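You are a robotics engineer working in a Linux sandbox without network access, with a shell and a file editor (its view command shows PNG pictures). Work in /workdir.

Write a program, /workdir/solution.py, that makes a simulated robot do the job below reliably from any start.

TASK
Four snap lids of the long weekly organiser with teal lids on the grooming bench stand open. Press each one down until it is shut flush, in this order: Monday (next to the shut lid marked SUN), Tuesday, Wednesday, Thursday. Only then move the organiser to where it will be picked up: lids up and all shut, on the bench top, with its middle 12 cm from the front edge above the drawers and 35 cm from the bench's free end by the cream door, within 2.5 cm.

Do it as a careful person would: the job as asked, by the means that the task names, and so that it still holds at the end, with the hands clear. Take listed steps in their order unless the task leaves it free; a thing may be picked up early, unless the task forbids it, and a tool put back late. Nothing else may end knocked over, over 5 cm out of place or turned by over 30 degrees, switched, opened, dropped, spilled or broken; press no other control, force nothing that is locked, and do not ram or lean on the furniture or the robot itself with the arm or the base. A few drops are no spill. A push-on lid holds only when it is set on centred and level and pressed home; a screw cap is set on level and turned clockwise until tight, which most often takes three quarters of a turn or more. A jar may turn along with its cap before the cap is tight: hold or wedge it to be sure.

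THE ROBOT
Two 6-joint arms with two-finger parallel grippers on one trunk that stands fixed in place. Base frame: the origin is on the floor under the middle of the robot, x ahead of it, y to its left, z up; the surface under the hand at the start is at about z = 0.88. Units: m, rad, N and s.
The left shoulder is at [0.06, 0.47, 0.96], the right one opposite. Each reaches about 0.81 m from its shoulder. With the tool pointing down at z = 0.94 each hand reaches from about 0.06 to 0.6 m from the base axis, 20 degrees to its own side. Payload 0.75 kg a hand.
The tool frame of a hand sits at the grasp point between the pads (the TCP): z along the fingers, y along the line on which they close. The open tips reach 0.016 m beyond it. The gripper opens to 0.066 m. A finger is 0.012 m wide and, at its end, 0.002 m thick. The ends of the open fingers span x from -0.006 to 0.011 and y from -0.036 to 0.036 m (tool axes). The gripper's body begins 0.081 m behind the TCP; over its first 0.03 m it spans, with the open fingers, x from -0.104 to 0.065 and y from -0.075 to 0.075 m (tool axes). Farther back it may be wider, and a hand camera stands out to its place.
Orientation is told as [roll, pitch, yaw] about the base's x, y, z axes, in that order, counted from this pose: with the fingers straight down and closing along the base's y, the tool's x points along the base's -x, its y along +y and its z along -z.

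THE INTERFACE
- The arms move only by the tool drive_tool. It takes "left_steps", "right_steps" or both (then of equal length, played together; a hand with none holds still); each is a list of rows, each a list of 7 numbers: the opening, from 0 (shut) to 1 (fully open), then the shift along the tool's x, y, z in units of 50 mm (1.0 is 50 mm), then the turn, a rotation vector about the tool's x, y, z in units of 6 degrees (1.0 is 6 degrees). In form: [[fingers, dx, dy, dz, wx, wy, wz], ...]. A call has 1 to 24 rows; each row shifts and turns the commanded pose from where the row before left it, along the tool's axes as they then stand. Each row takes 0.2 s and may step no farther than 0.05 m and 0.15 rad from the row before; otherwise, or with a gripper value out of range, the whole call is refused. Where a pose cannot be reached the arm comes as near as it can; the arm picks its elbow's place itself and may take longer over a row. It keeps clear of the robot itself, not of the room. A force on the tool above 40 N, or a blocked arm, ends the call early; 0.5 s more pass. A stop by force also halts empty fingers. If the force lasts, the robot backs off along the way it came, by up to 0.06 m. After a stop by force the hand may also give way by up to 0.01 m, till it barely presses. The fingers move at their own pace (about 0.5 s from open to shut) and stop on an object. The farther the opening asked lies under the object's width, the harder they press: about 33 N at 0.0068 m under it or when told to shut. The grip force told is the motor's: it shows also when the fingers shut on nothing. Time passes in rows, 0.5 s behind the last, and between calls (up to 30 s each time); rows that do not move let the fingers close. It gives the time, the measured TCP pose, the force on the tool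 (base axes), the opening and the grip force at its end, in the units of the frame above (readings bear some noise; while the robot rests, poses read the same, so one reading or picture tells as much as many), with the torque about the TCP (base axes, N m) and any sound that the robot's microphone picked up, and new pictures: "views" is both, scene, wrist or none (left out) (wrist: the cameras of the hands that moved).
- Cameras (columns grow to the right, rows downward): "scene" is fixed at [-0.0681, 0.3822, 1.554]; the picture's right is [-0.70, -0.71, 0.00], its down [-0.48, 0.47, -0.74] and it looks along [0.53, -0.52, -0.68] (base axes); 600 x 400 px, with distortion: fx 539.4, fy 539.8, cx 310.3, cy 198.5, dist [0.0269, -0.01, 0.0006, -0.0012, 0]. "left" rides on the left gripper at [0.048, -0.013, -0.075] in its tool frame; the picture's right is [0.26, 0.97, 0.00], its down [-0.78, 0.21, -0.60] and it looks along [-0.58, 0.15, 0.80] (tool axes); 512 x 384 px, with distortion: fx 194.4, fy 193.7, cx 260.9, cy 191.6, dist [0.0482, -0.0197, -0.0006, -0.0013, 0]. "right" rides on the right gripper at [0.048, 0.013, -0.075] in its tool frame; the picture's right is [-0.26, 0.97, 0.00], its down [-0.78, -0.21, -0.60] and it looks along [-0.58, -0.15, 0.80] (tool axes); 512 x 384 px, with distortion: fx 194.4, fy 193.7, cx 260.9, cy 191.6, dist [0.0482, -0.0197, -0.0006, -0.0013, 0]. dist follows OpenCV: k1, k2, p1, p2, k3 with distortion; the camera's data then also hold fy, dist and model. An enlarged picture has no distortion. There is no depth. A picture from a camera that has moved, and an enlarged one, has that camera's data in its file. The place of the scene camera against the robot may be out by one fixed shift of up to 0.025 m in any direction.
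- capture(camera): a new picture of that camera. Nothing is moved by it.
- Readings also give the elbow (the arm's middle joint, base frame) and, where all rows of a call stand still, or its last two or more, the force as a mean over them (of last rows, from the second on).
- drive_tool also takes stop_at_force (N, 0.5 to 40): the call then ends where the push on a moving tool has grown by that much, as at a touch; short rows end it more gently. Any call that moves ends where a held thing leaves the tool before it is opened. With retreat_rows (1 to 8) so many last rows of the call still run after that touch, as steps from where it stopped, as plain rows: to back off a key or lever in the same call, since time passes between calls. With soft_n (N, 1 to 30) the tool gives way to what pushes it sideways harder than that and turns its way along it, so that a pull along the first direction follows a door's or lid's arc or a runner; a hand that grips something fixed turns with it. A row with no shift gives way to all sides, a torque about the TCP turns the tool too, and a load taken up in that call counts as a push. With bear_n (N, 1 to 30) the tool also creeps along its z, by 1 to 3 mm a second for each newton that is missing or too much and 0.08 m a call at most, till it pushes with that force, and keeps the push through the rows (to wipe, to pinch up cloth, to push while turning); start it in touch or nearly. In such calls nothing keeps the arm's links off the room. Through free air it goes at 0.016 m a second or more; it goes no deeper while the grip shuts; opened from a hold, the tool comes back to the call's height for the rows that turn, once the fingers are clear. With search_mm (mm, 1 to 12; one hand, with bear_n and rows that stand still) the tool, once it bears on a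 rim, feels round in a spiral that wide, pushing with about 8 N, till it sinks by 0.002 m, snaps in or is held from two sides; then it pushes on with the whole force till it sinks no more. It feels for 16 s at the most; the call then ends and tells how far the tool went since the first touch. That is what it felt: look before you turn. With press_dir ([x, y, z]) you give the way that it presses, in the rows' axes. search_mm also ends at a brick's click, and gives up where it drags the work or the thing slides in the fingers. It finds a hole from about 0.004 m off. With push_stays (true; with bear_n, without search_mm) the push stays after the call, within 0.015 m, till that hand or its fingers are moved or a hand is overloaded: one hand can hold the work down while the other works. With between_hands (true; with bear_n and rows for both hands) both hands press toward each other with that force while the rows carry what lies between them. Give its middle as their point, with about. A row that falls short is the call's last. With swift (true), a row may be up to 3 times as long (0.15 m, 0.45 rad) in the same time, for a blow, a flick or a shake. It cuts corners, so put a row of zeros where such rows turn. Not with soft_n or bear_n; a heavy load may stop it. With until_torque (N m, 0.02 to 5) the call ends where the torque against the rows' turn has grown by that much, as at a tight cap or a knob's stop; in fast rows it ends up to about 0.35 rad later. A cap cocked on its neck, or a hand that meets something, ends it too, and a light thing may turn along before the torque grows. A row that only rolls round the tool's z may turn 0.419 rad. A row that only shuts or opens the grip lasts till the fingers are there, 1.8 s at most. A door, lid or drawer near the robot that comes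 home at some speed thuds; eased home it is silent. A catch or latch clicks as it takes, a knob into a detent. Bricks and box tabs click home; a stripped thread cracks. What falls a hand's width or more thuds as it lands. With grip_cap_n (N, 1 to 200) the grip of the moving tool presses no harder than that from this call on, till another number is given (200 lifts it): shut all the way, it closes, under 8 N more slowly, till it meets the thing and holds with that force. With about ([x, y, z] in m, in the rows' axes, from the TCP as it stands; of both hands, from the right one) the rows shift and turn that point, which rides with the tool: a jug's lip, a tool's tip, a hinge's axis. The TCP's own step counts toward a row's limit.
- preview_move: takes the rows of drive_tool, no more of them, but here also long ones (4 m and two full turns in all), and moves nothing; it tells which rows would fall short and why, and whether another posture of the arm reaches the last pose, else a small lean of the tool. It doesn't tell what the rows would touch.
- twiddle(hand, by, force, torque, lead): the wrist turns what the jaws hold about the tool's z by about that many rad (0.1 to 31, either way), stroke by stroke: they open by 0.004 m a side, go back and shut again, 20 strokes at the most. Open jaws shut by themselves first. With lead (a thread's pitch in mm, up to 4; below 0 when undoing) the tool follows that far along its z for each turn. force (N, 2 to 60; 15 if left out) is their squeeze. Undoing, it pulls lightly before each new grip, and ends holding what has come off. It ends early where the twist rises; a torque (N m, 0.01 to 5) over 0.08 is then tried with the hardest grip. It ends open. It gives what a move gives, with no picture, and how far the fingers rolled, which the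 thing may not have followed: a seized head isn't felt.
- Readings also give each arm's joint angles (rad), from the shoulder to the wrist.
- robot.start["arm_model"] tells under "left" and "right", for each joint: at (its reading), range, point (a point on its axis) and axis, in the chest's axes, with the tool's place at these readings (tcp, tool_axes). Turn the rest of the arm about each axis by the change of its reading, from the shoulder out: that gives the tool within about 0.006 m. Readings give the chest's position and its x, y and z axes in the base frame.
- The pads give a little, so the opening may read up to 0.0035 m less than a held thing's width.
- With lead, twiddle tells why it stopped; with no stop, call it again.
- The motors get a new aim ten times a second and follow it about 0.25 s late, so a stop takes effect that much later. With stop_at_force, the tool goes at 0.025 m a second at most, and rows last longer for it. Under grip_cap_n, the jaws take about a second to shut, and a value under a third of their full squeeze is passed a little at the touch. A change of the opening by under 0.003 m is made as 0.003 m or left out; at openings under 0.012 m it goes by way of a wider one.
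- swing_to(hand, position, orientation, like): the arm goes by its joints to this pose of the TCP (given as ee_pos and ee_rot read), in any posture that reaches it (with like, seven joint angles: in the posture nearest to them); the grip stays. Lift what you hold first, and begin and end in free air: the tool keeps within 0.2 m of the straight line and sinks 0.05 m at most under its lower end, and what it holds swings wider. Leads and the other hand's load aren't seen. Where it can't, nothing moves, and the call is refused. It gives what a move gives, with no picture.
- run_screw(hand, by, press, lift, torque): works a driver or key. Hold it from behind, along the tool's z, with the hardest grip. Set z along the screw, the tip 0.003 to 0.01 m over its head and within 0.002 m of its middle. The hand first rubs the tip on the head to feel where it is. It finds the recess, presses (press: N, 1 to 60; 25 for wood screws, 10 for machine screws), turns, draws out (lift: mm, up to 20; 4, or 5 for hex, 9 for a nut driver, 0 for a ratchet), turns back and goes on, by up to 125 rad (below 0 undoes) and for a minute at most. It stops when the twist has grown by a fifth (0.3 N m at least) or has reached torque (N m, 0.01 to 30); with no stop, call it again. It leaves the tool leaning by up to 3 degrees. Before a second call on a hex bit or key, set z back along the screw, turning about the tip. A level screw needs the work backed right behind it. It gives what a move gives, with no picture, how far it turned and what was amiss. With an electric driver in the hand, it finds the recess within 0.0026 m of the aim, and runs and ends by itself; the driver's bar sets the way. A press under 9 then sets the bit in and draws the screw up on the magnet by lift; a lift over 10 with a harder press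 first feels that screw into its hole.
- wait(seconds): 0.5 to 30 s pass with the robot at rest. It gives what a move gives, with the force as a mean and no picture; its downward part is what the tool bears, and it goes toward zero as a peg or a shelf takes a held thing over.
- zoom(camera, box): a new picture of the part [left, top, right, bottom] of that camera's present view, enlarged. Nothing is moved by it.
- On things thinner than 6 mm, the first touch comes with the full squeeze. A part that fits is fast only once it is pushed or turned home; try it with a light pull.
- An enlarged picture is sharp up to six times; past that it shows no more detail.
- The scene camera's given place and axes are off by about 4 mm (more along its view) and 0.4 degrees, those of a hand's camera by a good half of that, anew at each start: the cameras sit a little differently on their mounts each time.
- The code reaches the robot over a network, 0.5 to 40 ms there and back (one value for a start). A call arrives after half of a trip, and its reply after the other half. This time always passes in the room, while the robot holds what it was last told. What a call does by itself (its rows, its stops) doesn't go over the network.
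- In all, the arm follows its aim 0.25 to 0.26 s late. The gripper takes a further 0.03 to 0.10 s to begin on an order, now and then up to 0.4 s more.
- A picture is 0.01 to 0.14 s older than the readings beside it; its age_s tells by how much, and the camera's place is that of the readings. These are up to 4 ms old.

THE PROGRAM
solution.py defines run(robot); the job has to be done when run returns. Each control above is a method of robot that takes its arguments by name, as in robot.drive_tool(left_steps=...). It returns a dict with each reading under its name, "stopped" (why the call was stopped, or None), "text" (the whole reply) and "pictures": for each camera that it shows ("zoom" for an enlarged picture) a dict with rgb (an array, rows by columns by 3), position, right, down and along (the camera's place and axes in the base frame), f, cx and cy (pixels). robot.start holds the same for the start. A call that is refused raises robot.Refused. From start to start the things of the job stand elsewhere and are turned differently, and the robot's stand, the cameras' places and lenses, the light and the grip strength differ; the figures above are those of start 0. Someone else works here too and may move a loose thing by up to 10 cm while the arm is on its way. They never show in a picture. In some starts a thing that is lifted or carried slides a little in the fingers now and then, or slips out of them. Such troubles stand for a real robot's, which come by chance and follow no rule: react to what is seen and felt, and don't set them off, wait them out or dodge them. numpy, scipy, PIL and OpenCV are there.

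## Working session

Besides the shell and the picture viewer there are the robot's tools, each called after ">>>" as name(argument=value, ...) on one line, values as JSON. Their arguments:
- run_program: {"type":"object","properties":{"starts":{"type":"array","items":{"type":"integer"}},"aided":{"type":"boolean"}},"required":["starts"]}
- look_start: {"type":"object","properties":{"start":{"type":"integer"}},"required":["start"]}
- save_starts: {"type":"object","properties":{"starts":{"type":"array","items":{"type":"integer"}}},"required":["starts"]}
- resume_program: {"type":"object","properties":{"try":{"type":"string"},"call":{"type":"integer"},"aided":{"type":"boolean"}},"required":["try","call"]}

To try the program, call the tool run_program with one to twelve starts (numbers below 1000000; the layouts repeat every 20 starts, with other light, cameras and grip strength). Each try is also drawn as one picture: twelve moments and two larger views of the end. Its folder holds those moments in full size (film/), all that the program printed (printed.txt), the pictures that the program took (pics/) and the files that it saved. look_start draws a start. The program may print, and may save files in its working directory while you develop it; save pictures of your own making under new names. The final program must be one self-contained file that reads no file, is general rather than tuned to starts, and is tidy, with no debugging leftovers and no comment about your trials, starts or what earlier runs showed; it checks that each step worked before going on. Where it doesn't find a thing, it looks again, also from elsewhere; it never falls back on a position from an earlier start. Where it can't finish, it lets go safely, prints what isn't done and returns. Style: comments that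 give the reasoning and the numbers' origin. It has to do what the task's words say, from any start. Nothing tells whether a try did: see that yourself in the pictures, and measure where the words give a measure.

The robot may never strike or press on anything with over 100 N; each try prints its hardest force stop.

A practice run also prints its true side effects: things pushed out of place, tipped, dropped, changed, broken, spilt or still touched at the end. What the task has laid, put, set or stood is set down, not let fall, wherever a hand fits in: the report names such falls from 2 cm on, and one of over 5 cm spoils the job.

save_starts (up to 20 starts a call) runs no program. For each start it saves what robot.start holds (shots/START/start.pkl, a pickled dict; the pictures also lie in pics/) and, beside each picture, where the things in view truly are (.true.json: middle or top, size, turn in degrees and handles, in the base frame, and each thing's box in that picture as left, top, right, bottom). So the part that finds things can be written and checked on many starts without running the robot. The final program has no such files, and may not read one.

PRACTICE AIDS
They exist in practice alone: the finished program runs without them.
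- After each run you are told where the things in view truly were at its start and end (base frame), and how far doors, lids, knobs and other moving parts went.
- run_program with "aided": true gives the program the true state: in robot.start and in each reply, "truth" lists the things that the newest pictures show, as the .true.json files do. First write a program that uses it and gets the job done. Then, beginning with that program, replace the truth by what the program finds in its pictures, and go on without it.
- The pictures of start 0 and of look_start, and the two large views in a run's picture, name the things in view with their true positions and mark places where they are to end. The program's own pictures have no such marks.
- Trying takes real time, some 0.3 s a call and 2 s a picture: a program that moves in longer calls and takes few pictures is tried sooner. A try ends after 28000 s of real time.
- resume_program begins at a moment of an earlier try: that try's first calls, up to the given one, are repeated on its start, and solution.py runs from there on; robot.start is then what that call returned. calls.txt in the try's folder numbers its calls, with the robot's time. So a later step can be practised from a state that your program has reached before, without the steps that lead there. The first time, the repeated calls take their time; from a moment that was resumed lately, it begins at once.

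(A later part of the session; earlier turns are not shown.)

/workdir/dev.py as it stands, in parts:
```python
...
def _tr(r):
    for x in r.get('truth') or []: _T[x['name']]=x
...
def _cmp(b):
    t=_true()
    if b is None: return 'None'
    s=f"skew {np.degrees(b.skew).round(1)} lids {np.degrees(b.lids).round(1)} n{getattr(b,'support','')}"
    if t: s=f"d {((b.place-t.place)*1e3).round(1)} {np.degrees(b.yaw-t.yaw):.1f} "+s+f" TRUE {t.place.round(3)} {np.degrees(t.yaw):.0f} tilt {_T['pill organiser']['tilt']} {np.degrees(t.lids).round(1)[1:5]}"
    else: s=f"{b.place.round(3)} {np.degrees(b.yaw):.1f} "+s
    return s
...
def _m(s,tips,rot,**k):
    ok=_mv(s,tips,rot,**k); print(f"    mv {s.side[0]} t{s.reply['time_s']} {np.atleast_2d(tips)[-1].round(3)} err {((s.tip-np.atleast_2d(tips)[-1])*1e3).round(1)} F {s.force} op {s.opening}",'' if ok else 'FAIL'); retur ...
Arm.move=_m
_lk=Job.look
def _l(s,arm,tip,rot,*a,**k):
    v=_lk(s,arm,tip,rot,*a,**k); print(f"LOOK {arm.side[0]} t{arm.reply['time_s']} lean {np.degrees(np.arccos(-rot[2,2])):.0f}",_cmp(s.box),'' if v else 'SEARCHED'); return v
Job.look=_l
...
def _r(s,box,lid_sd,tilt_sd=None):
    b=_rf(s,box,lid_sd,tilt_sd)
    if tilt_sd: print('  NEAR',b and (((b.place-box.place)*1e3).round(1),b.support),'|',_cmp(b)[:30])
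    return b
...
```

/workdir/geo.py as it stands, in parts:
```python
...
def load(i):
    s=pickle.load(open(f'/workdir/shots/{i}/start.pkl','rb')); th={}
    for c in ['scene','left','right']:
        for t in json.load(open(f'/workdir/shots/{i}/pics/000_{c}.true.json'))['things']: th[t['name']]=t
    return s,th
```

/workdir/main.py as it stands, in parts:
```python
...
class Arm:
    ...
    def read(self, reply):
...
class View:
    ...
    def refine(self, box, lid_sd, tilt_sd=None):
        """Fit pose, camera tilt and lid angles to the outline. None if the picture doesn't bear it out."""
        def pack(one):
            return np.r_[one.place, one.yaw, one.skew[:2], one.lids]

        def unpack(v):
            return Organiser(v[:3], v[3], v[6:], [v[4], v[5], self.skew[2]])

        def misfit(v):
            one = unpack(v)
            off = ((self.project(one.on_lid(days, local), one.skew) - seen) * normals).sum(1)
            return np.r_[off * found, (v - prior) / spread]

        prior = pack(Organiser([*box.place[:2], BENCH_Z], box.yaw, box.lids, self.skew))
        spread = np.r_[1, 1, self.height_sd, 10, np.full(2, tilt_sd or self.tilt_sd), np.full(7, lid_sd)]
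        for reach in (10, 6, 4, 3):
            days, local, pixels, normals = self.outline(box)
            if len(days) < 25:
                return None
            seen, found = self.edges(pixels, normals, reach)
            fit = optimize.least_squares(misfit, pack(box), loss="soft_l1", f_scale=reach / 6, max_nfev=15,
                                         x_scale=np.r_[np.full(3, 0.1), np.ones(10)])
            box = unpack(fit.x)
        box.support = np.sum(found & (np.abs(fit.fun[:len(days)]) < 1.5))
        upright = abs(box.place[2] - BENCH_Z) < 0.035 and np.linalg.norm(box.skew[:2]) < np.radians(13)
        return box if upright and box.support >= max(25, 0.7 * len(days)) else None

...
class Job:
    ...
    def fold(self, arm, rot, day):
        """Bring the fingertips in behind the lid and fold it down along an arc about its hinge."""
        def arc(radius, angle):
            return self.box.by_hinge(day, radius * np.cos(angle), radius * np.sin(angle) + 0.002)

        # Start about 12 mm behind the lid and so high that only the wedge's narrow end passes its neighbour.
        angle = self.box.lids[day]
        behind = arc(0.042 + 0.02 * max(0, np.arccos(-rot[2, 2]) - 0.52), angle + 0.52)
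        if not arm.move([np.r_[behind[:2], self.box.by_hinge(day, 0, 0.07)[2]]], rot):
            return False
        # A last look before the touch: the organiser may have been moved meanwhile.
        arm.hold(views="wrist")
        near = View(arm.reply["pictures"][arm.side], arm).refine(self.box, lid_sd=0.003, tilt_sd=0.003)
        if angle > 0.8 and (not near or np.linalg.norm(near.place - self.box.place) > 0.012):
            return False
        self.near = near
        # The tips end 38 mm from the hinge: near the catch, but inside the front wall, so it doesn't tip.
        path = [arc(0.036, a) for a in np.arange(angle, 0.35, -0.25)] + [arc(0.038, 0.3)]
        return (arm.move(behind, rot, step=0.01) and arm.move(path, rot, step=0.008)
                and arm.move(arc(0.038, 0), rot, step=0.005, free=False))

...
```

```bash
cd /workdir && cat runs/009_start0/printed.txt
```

```text
    mv r t5.0 [ 0.28 -0.52  1.08] err [-1.7 -1.6 -1.1] F [ 2.8 -2.5 -7.3] op 0.066 
    mv l t7.8 [0.393 0.141 1.017] err [0.  0.1 4.4] F [-8.3 12.2 -4.9] op 0.0 
LOOK l t8.5 lean 30 d [-4.8  2.3 -3.7] -0.2 skew [ 4.4 -1.4 -3.5] lids [ 0.  75.1 75.2 75.2 75.2  0.   0. ] n TRUE [0.399 0.08  0.88 ] 0 tilt 0 [75. 75. 75. 75.] 
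    mv l t10.4 [0.372 0.146 1.003] err [ 1.  -0.  -1.2] F [  9.3 -13.2   3.4] op 0.0 
LOOK l t11.1 lean 30 d [-2.7  2.6 -2.9] -0.3 skew [ 4.6 -2.5 -3.5] lids [ 0.1 74.  74.1 74.1 74.2  0.1 -0. ] n165 TRUE [0.399 0.08  0.88 ] 0 tilt 0 [75. 75. 75. 75.] 
    mv l t12.7 [0.429 0.146 0.97 ] err [-2.3  0.9 -2. ] F [-11.1   9.8  -2.2] op 0.0 
  NEAR (array([ 1.4, -0.4,  0.2]), np.int64(140)) | d [-1.3  2.2 -2.7] 0.3 skew [ 
    mv l t14.7 [0.429 0.146 0.943] err [-0.1  2.5 -0.2] F [ 0.5 -2.2  5.9] op 0.0 
    mv l t17.4 [0.383 0.147 0.913] err [2.2 0.7 2.3] F [  9.2 -11.2  -0.4] op 0.0 
    mv l t18.6 [0.381 0.147 0.902] err [ 3.2 -0.   7.1] F [ 2.7 -1.7 15. ] op 0.0 
      ! 19.3 None ['heard: click'] [ 0.5 -0.2 14.5]
  PRESS steps 1 F [ 0.5 -0.2 14.5] drift [ 0.7 -1.  -1.8] click True tip [-11.3  63.   30.4]
    mv l t21.0 [0.385 0.146 0.99 ] err [-2.2  1.5 -2.9] F [ 1.6  0.2 -8.2] op 0.0 
    mv l t21.8 [0.374 0.147 1.004] err [-0.8 -0.6 -0. ] F [ 1.7 -1.  -9.1] op 0.0 
LOOK l t22.5 lean 30 d [-1.2  2.9 -1.9] 0.3 skew [ 4.5 -3.5 -3.5] lids [ 0.1  0.2 73.4 73.4 73.4  0.1 -0. ] n165 TRUE [0.4   0.078 0.88 ] 0 tilt 0 [-0. 75. 75. 75.] 
Monday is shut
    mv l t23.7 [0.376 0.113 1.005] err [0.3 0.4 0.3] F [-7.1 12.2 -5.2] op 0.0 
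LOOK l t24.4 lean 30 d [-0.8  2.3 -1.6] 0.3 skew [ 4.3 -3.8 -3.5] lids [ 0.1  0.3 73.2 73.2 73.2  0.2 -0. ] n162 TRUE [0.4   0.078 0.88 ] 0 tilt 0 [-0. 75. 75. 75.] 
    mv l t26.0 [0.431 0.112 0.971] err [ 1.8 -0.5 -1.6] F [-10.7  11.8  -2.5] op 0.0 
  NEAR (array([-0.1,  0.6, -1.6]), np.int64(138)) | d [-0.9  2.9 -3.2] 0.6 skew [ 
    mv l t28.1 [0.431 0.112 0.944] err [ 0.5 -0.7 -1.2] F [1.1 2.4 2.8] op 0.0 
    mv l t30.9 [0.385 0.112 0.915] err [ 1.9  0.4 -0.2] F [ 10.5 -14.9  -0.4] op 0.0 
    mv l t32.0 [0.384 0.112 0.903] err [ 2.8 -1.1  6.2] F [ 2.1 -4.6 12.9] op 0.0 
      ! 33.5 None ['heard: click'] [ 3.7 -6.7 16.9]
  PRESS steps 2 F [ 3.7 -6.7 16.9] drift [ 1.  -0.8 -2.3] click True tip [-11.8  30.1  28.9]
    mv l t35.4 [0.387 0.11  0.99 ] err [-2.4  0.1 -0.7] F [ 1.3 -1.1 -7.5] op 0.0 
    mv l t36.1 [0.377 0.112 1.005] err [-1.3 -1.4 -0.5] F [ 1.2 -0.7 -7.5] op 0.0 
LOOK l t36.9 lean 30 d [ 0.3  1.5 -1.5] 0.4 skew [ 4.3 -4.1 -3.5] lids [ 0.1  0.2  0.3 73.  73.   0.2 -0.1] n162 TRUE [0.4   0.079 0.88 ] 0 tilt 0 [-0. -0. 75. 75.] 
Tuesday is shut
    mv l t38.0 [0.378 0.08  1.006] err [-0.5  0.5 -0.6] F [-8.  14.8 -4.8] op 0.0 
LOOK l t38.7 lean 30 d [ 0.   1.5 -1.7] 0.3 skew [ 4.2 -4.  -3.5] lids [ 0.1  0.3  0.3 73.2 73.2  0.2 -0.1] n159 TRUE [0.4   0.079 0.88 ] 0 tilt 0 [-0. -0. 75. 75.] 
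    mv l t40.3 [0.432 0.081 0.971] err [ 1.1 -0.4  0.9] F [-11.4  14.   -3.3] op 0.0 
  NEAR (array([-0.2,  0.5, -2. ]), np.int64(129)) | d [-0.1  2.  -3.7] 0.6 skew [ 
    mv l t42.2 [0.432 0.081 0.944] err [ 0.4  0.6 -1.5] F [ 1.4 -2.3  6.5] op 0.0 
    mv l t45.0 [0.386 0.08  0.915] err [ 1.   0.6 -0.2] F [ 10.2 -15.   -1.8] op 0.0 
    mv l t46.1 [0.385 0.08  0.903] err [ 4.1 -0.3  6.4] F [ 3.8 -6.8 12.1] op 0.0 
      ! 48.3 None ['heard: click'] [ 3.8 -5.1 19.1]
  PRESS steps 3 F [ 3.8 -5.1 19.1] drift [ 0.7 -0.5 -2.3] click True tip [-10.7  -1.   29.1]
    mv l t50.2 [0.389 0.08  0.99 ] err [-3.2 -0.6  0.1] F [ 0.9  0.1 -8.5] op 0.0 
    mv l t50.9 [0.378 0.08  1.005] err [-0.8 -1.6  0.5] F [ 1.7 -1.2 -7.1] op 0.0 
LOOK l t51.6 lean 30 d [ 0.4  1.7 -1.4] 0.1 skew [ 4.2 -4.3 -3.5] lids [ 0.1  0.1  0.3  0.3 73.1  0.2 -0.1] n161 TRUE [0.402 0.077 0.88 ] 0 tilt 0 [-0. -0. -0. 75.] 
Wednesday is shut
    mv l t52.8 [0.38  0.047 1.006] err [-0.9 -0.5 -0.5] F [-9.2 16.7 -5.7] op 0.0 
LOOK l t53.5 lean 30 d [ 0.3  2.  -1.5] -0.1 skew [ 4.1 -4.3 -3.5] lids [ 0.   0.3  0.3  0.4 73.2  0.3 -0.1] n168 TRUE [0.402 0.077 0.88 ] 0 tilt 0 [-0. -0. -0. 75.] 
    mv l t55.2 [0.434 0.047 0.972] err [-0.  -2.1  2.4] F [-11.8  16.1  -3.6] op 0.0 
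  NEAR (array([-0.3,  0.5, -1.8]), np.int64(124)) | d [ 0.   2.5 -3.3] 0.1 skew [ 
    mv l t57.2 [0.434 0.047 0.945] err [ 1.6  2.3 -0.1] F [ 1.7 -2.7  6.4] op 0.0 
    mv l t60.0 [0.389 0.047 0.915] err [ 2.2 -0.1 -3.6] F [ 10.7 -17.7  -1.3] op 0.0 
    mv l t60.9 [0.387 0.047 0.904] err [2.1 0.3 6.8] F [ 10.  -16.3   1.9] op 0.0 
      ! 65.2 None ['heard: click'] [  5.4 -10.7  14.5]
  PRESS steps 6 F [  5.4 -10.7  14.5] drift [ 1.1 -1.2 -2.6] click True tip [-12.3 -32.9  29.2]
    mv l t67.2 [0.39  0.046 0.99 ] err [-1.7 -0.3  1.5] F [ 1.7 -0.8 -8.4] op 0.0 
    mv l t67.9 [0.38  0.047 1.006] err [ 0.1 -0.8  0.8] F [-9.1 15.9 -6.6] op 0.0 
LOOK l t68.6 lean 30 d [ 1.2  1.9 -1.8] -0.1 skew [ 4.  -4.4 -3.5] lids [ 0.   0.4  0.4  0.3  0.3  0.2 -0.1] n127 TRUE [0.4   0.077 0.88 ] -1 tilt 0 [-0. -0. -0. -0.] 
Thursday is shut
    mv l t73.7 [0.28 0.52 1.08] err [ 0.9  0.5 -3. ] F [-9.  -2.9 -8.8] op 0.0 
    mv r t80.9 [0.373 0.112 1.032] err [-7.5  3.   7.8] F [-16.4 -21.8  -7.6] op 0.066 
LOOK r t81.7 lean 45 d [1.8 0.8 9.4] -0.2 skew [-2.  -3.1  1.1] lids [ 0.   0.4  0.4  0.3  0.3  0.2 -0.1] n TRUE [0.4   0.077 0.88 ] -1 tilt 0 [-0. -0. -0. -0.] 
GOAL [ 0.3778 -0.1002  0.8894] 0.0
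    mv r t84.0 [0.399 0.078 0.956] err [ 2.1  0.3 -4.9] F [-18.4 -22.   -5.1] op 0.066 
LOOK r t84.7 lean 30 d [-2.2  3.   5.5] 0.0 skew [-1.5 -1.8  1.3] lids [ 0.1  0.4  0.4  0.3  0.3  0.3 -0.1] n TRUE [0.4   0.077 0.88 ] -1 tilt 0 [-0. -0. -0. -0.] 
    mv r t85.8 [0.395 0.08  0.953] err [-12.2   6.5 -10. ] F [19.7 26.4  3.8] op 0.066 
LOOK r t86.5 lean 30 d [-2.6  2.4  6. ] -0.1 skew [-1.8 -1.1  1.3] lids [ 0.1  0.4  0.4  0.3  0.3  0.3 -0.1] n137 TRUE [0.4   0.077 0.88 ] -1 tilt 0 [-0. -0. -0. -0.] 
    mv r t87.4 [0.382 0.086 0.953] err [ 0.9 -0.2  1.5] F [ 0.  -1.7 -8. ] op 0.066 
    mv r t88.2 [0.394 0.079 0.953] err [ 2.2 -2.1  1.2] F [19.4 25.9  2.8] op 0.066 
LOOK r t88.9 lean 30 d [-2.4  2.8  5.9] -0.1 skew [-1.6 -1.2  1.3] lids [ 0.1  0.4  0.4  0.3  0.3  0.3 -0.1] n147 TRUE [0.4   0.077 0.88 ] -1 tilt 0 [-0. -0. -0. -0.] 
    mv r t90.4 [0.395 0.08  0.928] err [-5.   1.3  1.3] F [3.1 3.  6.4] op 0.066 
    mv r t92.5 [0.395 0.08  0.893] err [ 1.8 -0.3 -1.3] F [2.8 4.6 5.9] op 0.066 
    mv r t97.2 [0.395 0.08  0.905] err [-0.4  0.2  2.6] F [ -0.8  -0.7 -10. ] op 0.048 
    mv r t98.3 [0.375 0.08  0.905] err [-0.7  0.3 -0.7] F [17.4 21.9 -1.2] op 0.048 
    mv r t102.6 [ 0.375 -0.1    0.905] err [ 1.2 -1.   4.8] F [12.3 10.3 -2.3] op 0.0462 
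    mv r t104.9 [ 0.376 -0.101  0.892] err [ 1.7  3.5 13. ] F [ 1.5  0.7 20. ] op 0.0473 
    mv r t107.9 [ 0.374 -0.102  0.95 ] err [0.5 0.2 3.9] F [ 0.4  0.2 -9.1] op 0.066 
    mv r t109.2 [ 0.375 -0.102  0.99 ] err [ 0.7 -0.8  2.2] F [-1.1  0.1 -8. ] op 0.0444 
    mv r t114.4 [ 0.358 -0.098  1.013] err [ 0.1 -0.2  4.6] F [ 6.   8.8 -2.4] op 0.0 
LOOK r t115.2 lean 30 d [-5.9 -0.3 -0. ] 0.2 skew [-2.5 -2.9 -0.1] lids [ 0.1  0.4  0.3  0.5  0.3  0.3 -0.1] n TRUE [ 0.382 -0.097  0.88 ] 0 tilt 0 [-0. -0. -0. -0.] 
the organiser stands 3 mm from its place, all lids shut
    mv r t119.9 [ 0.28 -0.52  1.08] err [-0.5 -3.4 -8.3] F [-9.   1.3 -7.3] op 0.0 
```

View /workdir/runs/009_start0/film.png

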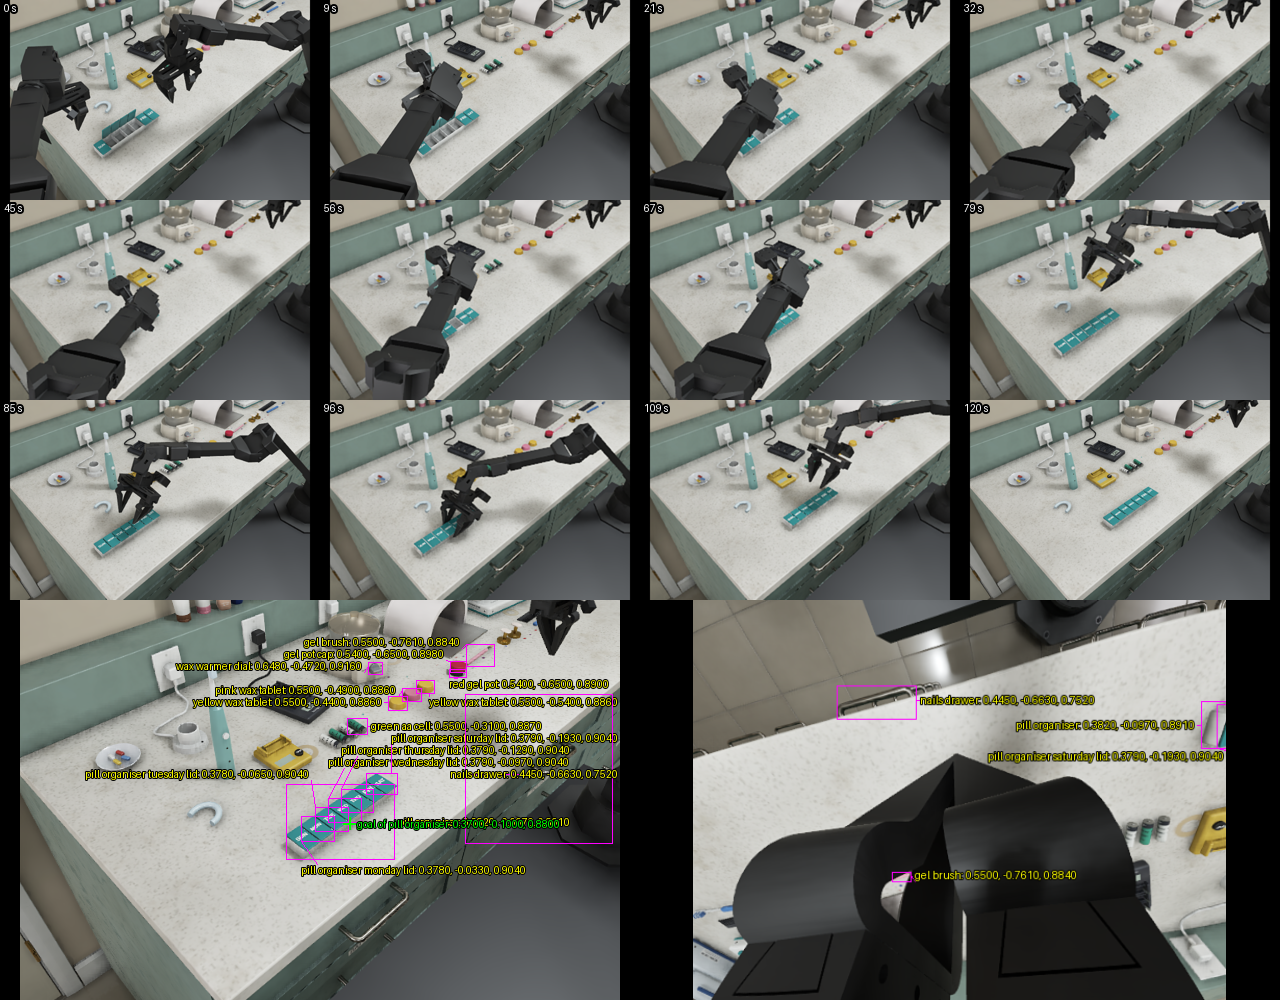

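```bash
cd /workdir && python - <<'E'
s=open('main.py').read()
s=s.replace("        self.near = near\n","")
s=s.replace("""        box.support = np.sum(found & (np.abs(fit.fun[:len(days)]) < 1.5))
""","""        support = np.sum(found & (np.abs(fit.fun[:len(days)]) < 1.5))
""").replace("box.support >= max(25","support >= max(25")
open('main.py','w').write(s)
d=open('dev.py').read()
d=d.replace("(((b.place-box.place)*1e3).round(1),b.support)","((b.place-box.place)*1e3).round(1)").replace(" n{getattr(b,'support','')}","")
d=d.replace("""'' if ok else 'FAIL'); return ok""","""'' if ok else 'FAIL')
    if s.fingers==0 and s.opening>0.03 and _T:
        r=s.robot.drive_tool(**{s.side+'_steps':[[0.,0,0,0,0,0,0]]},views='both'); _tr(r); o=_T['pill organiser']
        print('      HELD',o['centre'],'yaw',o['yaw'],'tilt',o['tilt'],'tip',s.tip.round(4),'sun',_T.get('pill organiser sunday lid',{}).get('centre'),'sat',_T.get('pill organiser saturday lid',{}).get('centre'),'grip',r[s.side+'_grasp_force'])
    return ok""")
open('dev.py','w').write(d)
E
cat main.py dev.py > solution.py; python -c "
import json;d=json.load(open('shots/0/pics/000_scene.true.json'))
for x in d if isinstance(d,list) else d['things']:
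    if 'pill' in x['name']: print(x)
"
```

```text
{'name': 'pill organiser monday lid', 'centre': [0.416, 0.144, 0.928], 'handles': [[0.41, 0.144, 0.951]], 'moves': 'turns', 'axis': [0.0, 1.0, 0.0], 'pivot': [0.422, 0.144, 0.903], 'now': 75.0, 'shut_open': [0.0, 120.0], 'box': [184, 250, 201, 278]}
{'name': 'pill organiser tuesday lid', 'centre': [0.416, 0.112, 0.928], 'handles': [[0.41, 0.112, 0.951]], 'moves': 'turns', 'axis': [0.0, 1.0, 0.0], 'pivot': [0.422, 0.112, 0.903], 'now': 75.0, 'shut_open': [0.0, 120.0], 'box': [201, 239, 220, 266]}
{'name': 'pill organiser wednesday lid', 'centre': [0.416, 0.08, 0.928], 'handles': [[0.41, 0.08, 0.951]], 'moves': 'turns', 'axis': [0.0, 1.0, 0.0], 'pivot': [0.422, 0.08, 0.903], 'now': 75.0, 'shut_open': [0.0, 120.0], 'box': [218, 228, 236, 255]}
{'name': 'pill organiser thursday lid', 'centre': [0.416, 0.048, 0.928], 'handles': [[0.41, 0.048, 0.951]], 'moves': 'turns', 'axis': [0.0, 1.0, 0.0], 'pivot': [0.422, 0.048, 0.903], 'now': 75.0, 'shut_open': [0.0, 120.0], 'box': [234, 217, 253, 245]}
{'name': 'pill organiser', 'centre': [0.399, 0.08, 0.891], 'size': [0.224, 0.044, 0.022], 'yaw': -90.0, 'tilt': 0, 'foot_top_z': [0.88, 0.902], 'box': [166, 226, 296, 317]}
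{'name': 'pill organiser sunday lid', 'centre': [0.396, 0.176, 0.904], 'handles': [[0.372, 0.176, 0.904]], 'moves': 'turns', 'axis': [0.0, 1.0, 0.0], 'pivot': [0.422, 0.176, 0.903], 'now': -0.0, 'shut_open': [0.0, 120.0], 'box': [166, 279, 203, 310]}
{'name': 'pill organiser saturday lid', 'centre': [0.396, -0.016, 0.904], 'handles': [[0.372, -0.016, 0.904]], 'moves': 'turns', 'axis': [0.0, 1.0, 0.0], 'pivot': [0.421, -0.016, 0.903], 'now': -0.0, 'shut_open': [0.0, 120.0], 'box': [266, 216, 299, 241]}
{'name': 'pill organiser friday lid', 'centre': [0.396, 0.016, 0.904], 'handles': [[0.372, 0.016, 0.904]], 'moves': 'turns', 'axis': [0.0, 1.0, 0.0], 'pivot': [0.422, 0.016, 0.903], 'now': -0.0, 'shut_open': [0.0, 120.0], 'box': [251, 225, 285, 251]}
```

>>> run_program(starts=[0,1,6], aided=true)

```text
start 0: the program ran to its end; ended at 125 s after 93 calls; force stops 0; side effects: none; picture: runs/010_start0/film.png
truly, at the start (base frame, m): pill organiser monday lid middle [0.416, 0.144, 0.928], turned to 75.0 degrees (shut 0.0, open 120.0); pill organiser tuesday lid middle [0.416, 0.112, 0.928], turned to 75.0 degrees (shut 0.0, open 120.0); pill organiser wednesday lid middle [0.416, 0.08, 0.928], turned to 75.0 degrees (shut 0.0, open 120.0); pill organiser thursday lid middle [0.416, 0.048, 0.928], turned to 75.0 degrees (shut 0.0, open 120.0); pill organiser middle [0.399, 0.08, 0.891], turned -90.0 degrees; grooming bench top [0.55, -0.968, 0.88], turned 180.0 degrees; pill organiser sunday lid middle [0.396, 0.176, 0.904], turned to -0.0 degrees (shut 0.0, open 120.0); pill organiser saturday lid middle [0.396, -0.016, 0.904], turned to -0.0 degrees (shut 0.0, open 120.0); pill organiser friday lid middle [0.396, 0.016, 0.904],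 turned to -0.0 degrees (shut 0.0, open 120.0); night guard middle [0.555, 0.061, 0.886], turned -160.0 degrees; electric toothbrush button middle [0.603, -0.025, 0.978], slid to -0.0 (shut 0.0, open 0.003); toothbrush head middle [0.616, -0.025, 1.073], turned -90.0 degrees; battery tester test button middle [0.556, -0.152, 0.899], slid to -0.0 (shut 0.0, open 0.003); dental drawer middle [0.445, -0.055, 0.752], slid to 0.0 (shut 0.0, open 0.39); electric toothbrush middle [0.62, -0.025, 0.966], turned -90.0 degrees; battery tester middle [0.58, -0.13, 0.894], turned -90.0 degrees
truly, at the end (base frame, m): pill organiser monday lid middle [0.372, -0.035, 0.904], turned to -0.0 degrees (shut 0.0, open 120.0); pill organiser tuesday lid middle [0.373, -0.067, 0.904], turned to -0.0 degrees (shut 0.0, open 120.0); pill organiser wednesday lid middle [0.373, -0.099, 0.904], turned to -0.0 degrees (shut 0.0, open 120.0); pill organiser thursday lid middle [0.374, -0.131, 0.904], turned to -0.0 degrees (shut 0.0, open 120.0); pill organiser middle [0.376, -0.099, 0.891], turned -89.0 degrees; grooming bench top [0.55, -0.968, 0.88], turned 180.0 degrees; yellow wax tablet middle [0.55, -0.54, 0.886], turned 180.0 degrees; pink wax tablet middle [0.55, -0.49, 0.886], turned 180.0 degrees; gel pot cap middle [0.54, -0.65, 0.898], turned -90.0 degrees; yellow wax tablet middle [0.55, -0.44, 0.886], turned 180.0 degrees; red gel pot middle [0.54, -0.65, 0.89], turned -90.0 degrees; pill organiser saturday lid middle [0.375, -0.195, 0.904], turned to -0.0 degrees (shut 0.0, open 120.0); green aa cell middle [0.55, -0.31, 0.887], turned 176.0 degrees; nails drawer middle [0.445, -0.663, 0.752], slid to 0.0 (shut 0.0, open 0.39); wax warmer dial middle [0.648, -0.472, 0.916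], turned to 0.0 degrees (shut 0.0, open 180.0); gel brush middle [0.55, -0.761, 0.884], turned -85.0 degrees
truly, parts that move: pill organiser monday lid turns from 0 (shut) to 120 (open) degrees: 75 at the start, -0 to 75 on the way, -0 at the end; pill organiser tuesday lid turns from 0 (shut) to 120 (open) degrees: 75 at the start, -0 to 75 on the way, -0 at the end; pill organiser wednesday lid turns from 0 (shut) to 120 (open) degrees: 75 at the start, -0 to 75 on the way, -0 at the end; pill organiser thursday lid turns from 0 (shut) to 120 (open) degrees: 75 at the start, 0 to 75 on the way, -0 at the end; pill organiser sunday lid turns from 0 (shut) to 120 (open) degrees: -0 at the start, -0 to -0 on the way, -0 at the end; pill organiser saturday lid turns from 0 (shut) to 120 (open) degrees: -0 at the start, -0 to -0 on the way, -0 at the end; pill organiser friday lid turns from 0 (shut) to 120 (open) degrees: -0 at the start, -0 to -0 on the way, -0 at the end; electric toothbrush button slides from 0 (shut) to 3 (open) mm: -0 at the start, -0 to -0 on the way, -0 at the end
002  0.8895] 0.0
    mv r t85.7 [0.397 0.076 0.956] err [ 0.1 -0.3  2.4] F [-17.9 -22.   -6.2] op 0.066 
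LOOK r t86.4 lean 30 d [-2.8  3.4  6.1] -0.4 skew [-1.5 -0.9  1.3] lids [ 0.1  0.2  0.3  0.2  0.3  0.3 -0.1] TRUE [0.398 0.075 0.88 ] 1 tilt 0 [-0. -0. -0.  0.] 
    mv r t87.6 [0.392 0.078 0.953] err [-13.6   6.8  -8.1] F [19.3 25.9  2.4] op 0.066 
LOOK r t88.3 lean 30 d [-2.8  2.4  6.1] -0.5 skew [-1.8 -0.8  1.3] lids [ 0.1  0.2  0.3  0.2  0.3  0.3 -0.1] TRUE [0.398 0.075 0.88 ] 1 tilt 0 [-0. -0. -0.  0.] 
    mv r t89.2 [0.378 0.085 0.953] err [0.9 0.3 5.4] F [-3.6 -5.6 -8.2] op 0.066 
    mv r t89.9 [0.392 0.077 0.953] err [ 3.4 -3.1 -1.3] F [19.9 24.8  3. ] op 0.066 
LOOK r t90.7 lean 30 d [-2.8  2.5  6. ] -0.5 skew [-1.7 -1.   1.3] lids [ 0.1  0.2  0.3  0.2  0.3  0.3 -0.1] TRUE [0.398 0.075 0.88 ] 1 tilt 0 [-0. -0. -0.  0.] 
    mv r t92.1 [0.392 0.078 0.928] err [-2.7  2.2 -0.3] F [4.  2.8 6.3] op 0.066 
    mv r t94.0 [0.392 0.078 0.893] err [ 0.7 -1.2 -0.1] F [2.7 3.4 6.4] op 0.066 
    mv r t98.7 [0.392 0.078 0.905] err [ 0.3 -1.6 -7.5] F [-0.1  0.2 -9.6] op 0.0482 
      HELD [0.395, 0.076, 0.9] yaw -90.0 tilt 0 tip [0.3925 0.0759 0.8975] sun [0.392, 0.172, 0.913] sat [0.393, -0.02, 0.913] grip 12.6
    mv r t100.6 [0.375 0.078 0.905] err [ 0.2 -0.2 -0.6] F [17.1 21.2 -1.3] op 0.0482 
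      HELD [0.377, 0.077, 0.906] yaw -90.0 tilt 0 tip [0.3749 0.0773 0.9044] sun [0.374, 0.173, 0.919] sat [0.375, -0.019, 0.919] grip 12.3
    mv r t105.4 [ 0.375 -0.1    0.905] err [1.7 0.5 5.7] F [11.7 11.7 -4.6] op 0.0475 
      HELD [0.377, -0.098, 0.912] yaw -89.0 tilt 3 tip [ 0.3764 -0.0997  0.9107] sun [0.373, -0.003, 0.928] sat [0.375, -0.195, 0.922] grip 14.3
    mv r t108.1 [ 0.376 -0.1    0.892] err [-1.3 -0.4 -1.7] F [2.5 1.2 6.9] op 0.0475 
      HELD [0.375, -0.099, 0.892] yaw -89.0 tilt 3 tip [ 0.3751 -0.1     0.8903] sun [0.371, -0.003, 0.905] sat [0.374, -0.195, 0.905] grip 14.7
    mv r t111.9 [ 0.375 -0.1    0.95 ] err [-2.  -0.8  2.6] F [ -0.7   0.6 -10. ] op 0.0656 
    mv r t114.0 [ 0.373 -0.101  0.99 ] err [-0.1 -1.4  4. ] F [-0.5  1.  -8.7] op 0.0255 
    mv r t119.9 [ 0.356 -0.1    1.013] err [-0.8  1.  -1. ] F [10.  15.9  2.2] op 0.0 
LOOK r t120.6 lean 30 d [-5.9  0.4 -0.3] -0.5 skew [-2.5 -2.9 -0.1] lids [ 0.1  0.2  0.2  0.4  0.3  0.3 -0.1] TRUE [ 0.376 -0.099  0.88 ] 1 tilt 0 [-0. -0. -0. -0.] 
the organiser stands 8 mm from its place, all lids shut
    mv r t125.2 [ 0.28 -0.52  1.08] err [ 0.3 -1.6 -5.7] F [-8.8  1.8 -8.6] op 0.0

start 1: the program ran to its end; ended at 123 s after 85 calls; force stops 0; side effects: none; picture: runs/010_start1/film.png
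truly, at the start (base frame, m): pill organiser monday lid middle [0.486, -0.018, 0.928], turned to 75.0 degrees (shut 0.0, open 120.0); pill organiser tuesday lid middle [0.486, -0.05, 0.928], turned to 75.0 degrees (shut 0.0, open 120.0); pill organiser wednesday lid middle [0.486, -0.082, 0.928], turned to 75.0 degrees (shut 0.0, open 120.0); pill organiser thursday lid middle [0.486, -0.114, 0.928], turned to 75.0 degrees (shut 0.0, open 120.0); pill organiser middle [0.469, -0.082, 0.891], turned -90.0 degrees; pill organiser saturday lid middle [0.466, -0.178, 0.904], turned to -0.0 degrees (shut 0.0, open 120.0); pill organiser friday lid middle [0.466, -0.146, 0.904], turned to -0.0 degrees (shut 0.0, open 120.0); battery tester test button middle [0.606, -0.202, 0.899], slid to -0.0 (shut 0.0, open 0.003); pill organiser sunday lid middle [0.466, 0.014, 0.904], turned to -0.0 degrees (shut 0.0, open 120.0); white aa cell middle [0.6, -0.282, 0.887], turned -175.0 degrees; green aa cell middle [0.6, -0.308, 0.887], turned -178.0 degrees; white aa cell middle [0.6, -0.334, 0.887], turned 179.0 degrees; battery tester middle [0.63, -0.18, 0.894], turned -90.0 degrees; green aa cell middle [0.6, -0.36, 0.887], turned 176.0 degrees; electric toothbrush button middle [0.653, -0.073, 0.978], slid to -0.0 (shut 0.0, open 0.003); toothbrush head middle [0.666, -0.073, 1.073], turned -90.0 degrees
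truly, at the end (base frame, m): pill organiser monday lid middle [0.413, -0.082, 0.904], turned to -0.0 degrees (shut 0.0, open 120.0); pill organiser tuesday lid middle [0.413, -0.114, 0.904], turned to -0.0 degrees (shut 0.0, open 120.0); pill organiser wednesday lid middle [0.414, -0.146, 0.904], turned to -0.0 degrees (shut 0.0, open 120.0); pill organiser thursday lid middle [0.414, -0.178, 0.904], turned to -0.0 degrees (shut 0.0, open 120.0); pill organiser middle [0.417, -0.146, 0.891], turned -90.0 degrees; pill organiser saturday lid middle [0.414, -0.242, 0.904], turned to -0.0 degrees (shut 0.0, open 120.0); pill organiser friday lid middle [0.414, -0.21, 0.904], turned to -0.0 degrees (shut 0.0, open 120.0); green aa cell middle [0.6, -0.36, 0.887], turned 176.0 degrees; white aa cell middle [0.6, -0.334, 0.887], turned 179.0 degrees; green aa cell middle [0.6, -0.308, 0.887], turned -178.0 degrees; nails drawer middle [0.495, -0.713, 0.752], slid to 0.0 (shut 0.0, open 0.39); white aa cell middle [0.6, -0.282, 0.887], turned -175.0 degrees
truly, parts that move: pill organiser monday lid turns from 0 (shut) to 120 (open) degrees: 75 at the start, -0 to 75 on the way, -0 at the end; pill organiser tuesday lid turns from 0 (shut) to 120 (open) degrees: 75 at the start, -0 to 75 on the way, -0 at the end; pill organiser wednesday lid turns from 0 (shut) to 120 (open) degrees: 75 at the start, -0 to 75 on the way, -0 at the end; pill organiser thursday lid turns from 0 (shut) to 120 (open) degrees: 75 at the start, -0 to 75 on the way, -0 at the end; pill organiser saturday lid turns from 0 (shut) to 120 (open) degrees: -0 at the start, -0 to -0 on the way, -0 at the end; pill organiser friday lid turns from 0 (shut) to 120 (open) degrees: -0 at the start,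 -0 to -0 on the way, -0 at the end; battery tester test button slides from 0 (shut) to 3 (open) mm: -0 at the start, -0 to -0 on the way, -0 at the end; pill organiser sunday lid turns from 0 (shut) to 120 (open) degrees: -0 at the start, -0 to -0 on the way, -0 at the end
2 -3.5 -0.7] lids [ 0.   0.1  0.1  0.2  0.2  0.2 -0.1] TRUE [ 0.47  -0.084  0.88 ] 4 tilt 0 [-0. -0. -0. -0.] 
Thursday is shut
    mv r t86.6 [ 0.456 -0.028  1.032] err [ 3.1 -1.6 -4.6] F [23.4 17.1  5.9] op 0.0659 
LOOK r t87.3 lean 45 d [-1.7 -2.7 -2.8] -0.2 skew [ 1.1  0.9 -3.2] lids [ 0.   0.1  0.1  0.2  0.2  0.2 -0.1] TRUE [ 0.47  -0.084  0.88 ] 4 tilt 0 [-0. -0. -0. -0.] 
GOAL [ 0.4183 -0.1507  0.8772] 0.0
    mv r t89.7 [ 0.465 -0.087  0.944] err [-0.4 -0.5 -0.4] F [-2.2 -1.7  2.4] op 0.0659 
LOOK r t90.5 lean 20 d [ 1.3 -5.5 -2.3] 0.0 skew [ 1.  -0.6 -2.5] lids [ 0.   0.1  0.1  0.2  0.2  0.2 -0.1] TRUE [ 0.47  -0.084  0.88 ] 4 tilt 0 [-0. -0. -0. -0.] 
    mv r t91.9 [ 0.468 -0.09   0.92 ] err [ 1.5 -1.1  0.9] F [4.3 4.1 7.3] op 0.0659 
    mv r t94.0 [ 0.468 -0.09   0.885] err [ 0.5 -1.  -0.2] F [4.4 3.8 6.2] op 0.0659 
    mv r t98.1 [ 0.468 -0.09   0.897] err [ 0.5 -0.1 -3. ] F [ -2.1  -2.  -10.7] op 0.0479 
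      HELD [0.47, -0.083, 0.901] yaw -86.0 tilt 0 tip [ 0.4688 -0.0898  0.8937] sun [0.459, 0.013, 0.914] sat [0.474, -0.179, 0.915] grip 13.0
    mv r t100.8 [ 0.415 -0.09   0.897] err [-0.2 -0.2  0.9] F [16.9 15.  -1.8] op 0.0479 
      HELD [0.416, -0.083, 0.905] yaw -89.0 tilt 0 tip [ 0.4151 -0.0899  0.8976] sun [0.411, 0.013, 0.918] sat [0.415, -0.179, 0.918] grip 12.8
    mv r t103.5 [ 0.415 -0.151  0.897] err [-0.4 -0.   1. ] F [16.7 11.5 -2.1] op 0.0479 
      HELD [0.416, -0.145, 0.905] yaw -89.0 tilt 0 tip [ 0.4149 -0.1508  0.8977] sun [0.412, -0.049, 0.918] sat [0.415, -0.241, 0.917] grip 12.6
    mv r t105.8 [ 0.415 -0.151  0.884] err [ 0.1 -0.8  0.6] F [3.6 1.1 7.5] op 0.0479 
      HELD [0.417, -0.146, 0.891] yaw -90.0 tilt 0 tip [ 0.4151 -0.1516  0.8843] sun [0.413, -0.05, 0.904] sat [0.414, -0.242, 0.904] grip 12.5
    mv r t109.7 [ 0.414 -0.152  0.95 ] err [-0.1 -0.5  3.5] F [-1.3 -0.6 -9. ] op 0.0657 
    mv r t110.8 [ 0.414 -0.153  0.99 ] err [ 0.4 -0.3  1.2] F [-1.1 -0.5 -9.9] op 0.0332 
      HELD [0.417, -0.146, 0.891] yaw -90.0 tilt 0 tip [ 0.4147 -0.1531  0.9912] sun [0.413, -0.05, 0.904] sat [0.414, -0.242, 0.904] grip 11.7
    mv r t117.7 [ 0.396 -0.151  1.005] err [-1.2  0.7 -0.4] F [ -8.9 -13.1  -6.6] op 0.0 
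LOOK r t118.4 lean 30 d [ 6.1 -9.1 -1.9] -0.1 skew [ 2.  -2.8 -1.3] lids [ 0.   0.4  0.3  0.4  0.4  0.2 -0.1] TRUE [ 0.417 -0.146  0.88 ] 0 tilt 0 [-0. -0. -0. -0.] 
the organiser stands 6 mm from its place, all lids shut
    mv r t122.8 [ 0.28 -0.52  1.08] err [ 0.2 -0.8 -1.1] F [-10.4   0.8 -11.3] op 0.0

start 6: the program ran to its end; ended at 129 s after 99 calls; force stops 0; side effects: none; picture: runs/010_start6/film.png
truly, at the start (base frame, m): pill organiser monday lid middle [0.47, 0.042, 0.928], turned to 75.0 degrees (shut 0.0, open 120.0); pill organiser tuesday lid middle [0.47, 0.01, 0.928], turned to 75.0 degrees (shut 0.0, open 120.0); pill organiser wednesday lid middle [0.47, -0.022, 0.928], turned to 75.0 degrees (shut 0.0, open 120.0); pill organiser thursday lid middle [0.47, -0.054, 0.928], turned to 75.0 degrees (shut 0.0, open 120.0); pill organiser middle [0.453, -0.022, 0.891], turned -90.0 degrees; pill organiser sunday lid middle [0.45, 0.074, 0.904], turned to -0.0 degrees (shut 0.0, open 120.0); pill organiser friday lid middle [0.45, -0.086, 0.904], turned to -0.0 degrees (shut 0.0, open 120.0); pill organiser saturday lid middle [0.45, -0.118, 0.904], turned to -0.0 degrees (shut 0.0, open 120.0); night guard middle [0.605, -0.052, 0.886], turned -160.0 degrees; toothbrush head middle [0.666, -0.138, 1.073], turned -90.0 degrees; electric toothbrush button middle [0.653, -0.138, 0.978], slid to -0.0 (shut 0.0, open 0.003); dental drawer middle [0.495, -0.155, 0.752], slid to 0.0 (shut 0.0, open 0.39); battery tester test button middle [0.606, -0.252, 0.899], slid to -0.0 (shut 0.0, open 0.003); electric toothbrush middle [0.67, -0.138, 0.966], turned -90.0 degrees; battery tester middle [0.63, -0.23, 0.894], turned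 -90.0 degrees
truly, at the end (base frame, m): pill organiser monday lid middle [0.416, -0.131, 0.904], turned to -0.0 degrees (shut 0.0, open 120.0); pill organiser tuesday lid middle [0.416, -0.163, 0.904], turned to -0.0 degrees (shut 0.0, open 120.0); pill organiser wednesday lid middle [0.416, -0.195, 0.904], turned to -0.0 degrees (shut 0.0, open 120.0); pill organiser thursday lid middle [0.416, -0.227, 0.904], turned to -0.0 degrees (shut 0.0, open 120.0); pill organiser middle [0.419, -0.195, 0.891], turned -90.0 degrees; pill organiser saturday lid middle [0.415, -0.291, 0.904], turned to -0.0 degrees (shut 0.0, open 120.0); pill organiser friday lid middle [0.415, -0.259, 0.904], turned to -0.0 degrees (shut 0.0, open 120.0); pink wax tablet middle [0.6, -0.59, 0.886], turned 180.0 degrees; green aa cell middle [0.6, -0.41, 0.887], turned 176.0 degrees; white aa cell middle [0.6, -0.384, 0.887], turned 179.0 degrees; green aa cell middle [0.6, -0.358, 0.887], turned -178.0 degrees; white aa cell middle [0.6, -0.332, 0.887], turned -175.0 degrees
truly, parts that move: pill organiser monday lid turns from 0 (shut) to 120 (open) degrees: 75 at the start, -0 to 75 on the way, -0 at the end; pill organiser tuesday lid turns from 0 (shut) to 120 (open) degrees: 75 at the start, -0 to 75 on the way, -0 at the end; pill organiser wednesday lid turns from 0 (shut) to 120 (open) degrees: 75 at the start, -0 to 75 on the way, -0 at the end; pill organiser thursday lid turns from 0 (shut) to 120 (open) degrees: 75 at the start, -0 to 75 on the way, -0 at the end; pill organiser sunday lid turns from 0 (shut) to 120 (open) degrees: -0 at the start, -0 to -0 on the way, -0 at the end; pill organiser friday lid turns from 0 (shut) to 120 (open) degrees: -0 at the start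, -0 to -0 on the way, -0 at the end; pill organiser saturday lid turns from 0 (shut) to 120 (open) degrees: -0 at the start, -0 to -0 on the way, -0 at the end; electric toothbrush button slides from 0 (shut) to 3 (open) mm: -0 at the start, -0 to -0 on the way, -0 at the end
-0.4 skew [ 3.5  2.6 -3.1] lids [-0.  -0.1  0.3  0.3  0.3  0.2 -0.1] TRUE [ 0.456 -0.031  0.88 ] 3 tilt 0 [-0. -0. -0. -0.] 
GOAL [ 0.4175 -0.1966  0.8689] 0.0
    mv r t94.0 [ 0.45  -0.029  0.936] err [-1.8 -1.9  0.2] F [3.7 3.  4.4] op 0.0659 
LOOK r t94.7 lean 25 d [ 1.6 -4.  -7.7] -0.3 skew [ 2.7  1.  -3.1] lids [-0.  -0.1  0.3  0.3  0.3  0.2 -0.1] TRUE [ 0.456 -0.031  0.88 ] 3 tilt 0 [-0. -0. -0. -0.] 
    mv r t95.8 [ 0.455 -0.035  0.939] err [ 2.5 -1.9  0.7] F [-20.8 -16.8  -5.7] op 0.0659 
LOOK r t96.5 lean 25 d [ 1.5 -3.  -8. ] -0.3 skew [ 2.9  1.  -3.1] lids [-0.  -0.1  0.3  0.3  0.3  0.2 -0.1] TRUE [ 0.456 -0.031  0.88 ] 3 tilt 0 [-0. -0. -0. -0.] 
    mv r t98.0 [ 0.454 -0.034  0.914] err [-1.   1.3 -0.9] F [4.3 2.6 6.3] op 0.0659 
    mv r t99.9 [ 0.454 -0.034  0.879] err [ 0.7  1.  -0.9] F [5.9 4.  8.7] op 0.0658 
    mv r t104.1 [ 0.454 -0.034  0.891] err [ 2.5  0.1 -2.6] F [ -2.5   0.  -10.7] op 0.0477 
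      HELD [0.46, -0.032, 0.902] yaw -87.0 tilt 0 tip [ 0.457  -0.0341  0.8883] sun [0.452, 0.064, 0.915] sat [0.462, -0.128, 0.915] grip 12.4
    mv r t106.6 [ 0.414 -0.034  0.891] err [-0.4 -0.   0.3] F [18.4 16.9 -1.1] op 0.0477 
      HELD [0.417, -0.032, 0.904] yaw -90.0 tilt 0 tip [ 0.4141 -0.0341  0.8913] sun [0.414, 0.064, 0.917] sat [0.414, -0.128, 0.917] grip 12.9
    mv r t111.2 [ 0.414 -0.197  0.891] err [-0.9  1.2  4.2] F [16.   9.2 -2.1] op 0.0477 
      HELD [0.418, -0.195, 0.908] yaw -90.0 tilt 1 tip [ 0.4136 -0.1954  0.8951] sun [0.416, -0.099, 0.922] sat [0.414, -0.291, 0.92] grip 12.5
    mv r t113.7 [ 0.414 -0.195  0.878] err [ 0.4 -0.7  1.4] F [ 3.4  0.7 11.7] op 0.0477 
      HELD [0.419, -0.195, 0.892] yaw -90.0 tilt 1 tip [ 0.414  -0.1961  0.8794] sun [0.416, -0.099, 0.905] sat [0.415, -0.291, 0.904] grip 12.9
    mv r t117.4 [ 0.419 -0.197  0.95 ] err [-1.3  0.7  2.6] F [-0.7 -0.7 -8.9] op 0.0657 
    mv r t118.7 [ 0.417 -0.196  0.99 ] err [-0.4 -1.5  0.2] F [ -0.9  -0.5 -10.3] op 0.0421 
      HELD [0.419, -0.195, 0.891] yaw -90.0 tilt 0 tip [ 0.4168 -0.1976  0.9902] sun [0.417, -0.099, 0.904] sat [0.415, -0.291, 0.904] grip 0.1
    mv r t124.3 [ 0.395 -0.196  0.999] err [-0.7 -0.6 -1.5] F [1.8 1.4 6.3] op 0.0 
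LOOK r t125.0 lean 30 d [ 9.4 -2.4  1.6] -0.2 skew [ 3.3 -1.2 -1.7] lids [ 0.   0.  -0.   0.1  0.2  0.2 -0. ] TRUE [ 0.419 -0.195  0.88 ] 0 tilt 0 [-0. -0. -0. -0.] 
the organiser stands 11 mm from its place, all lids shut
    mv r t129.2 [ 0.28 -0.52  1.08] err [-0.8 -1.6 -4.3] F [-11.1   0.3  -9. ] op 0.0
```

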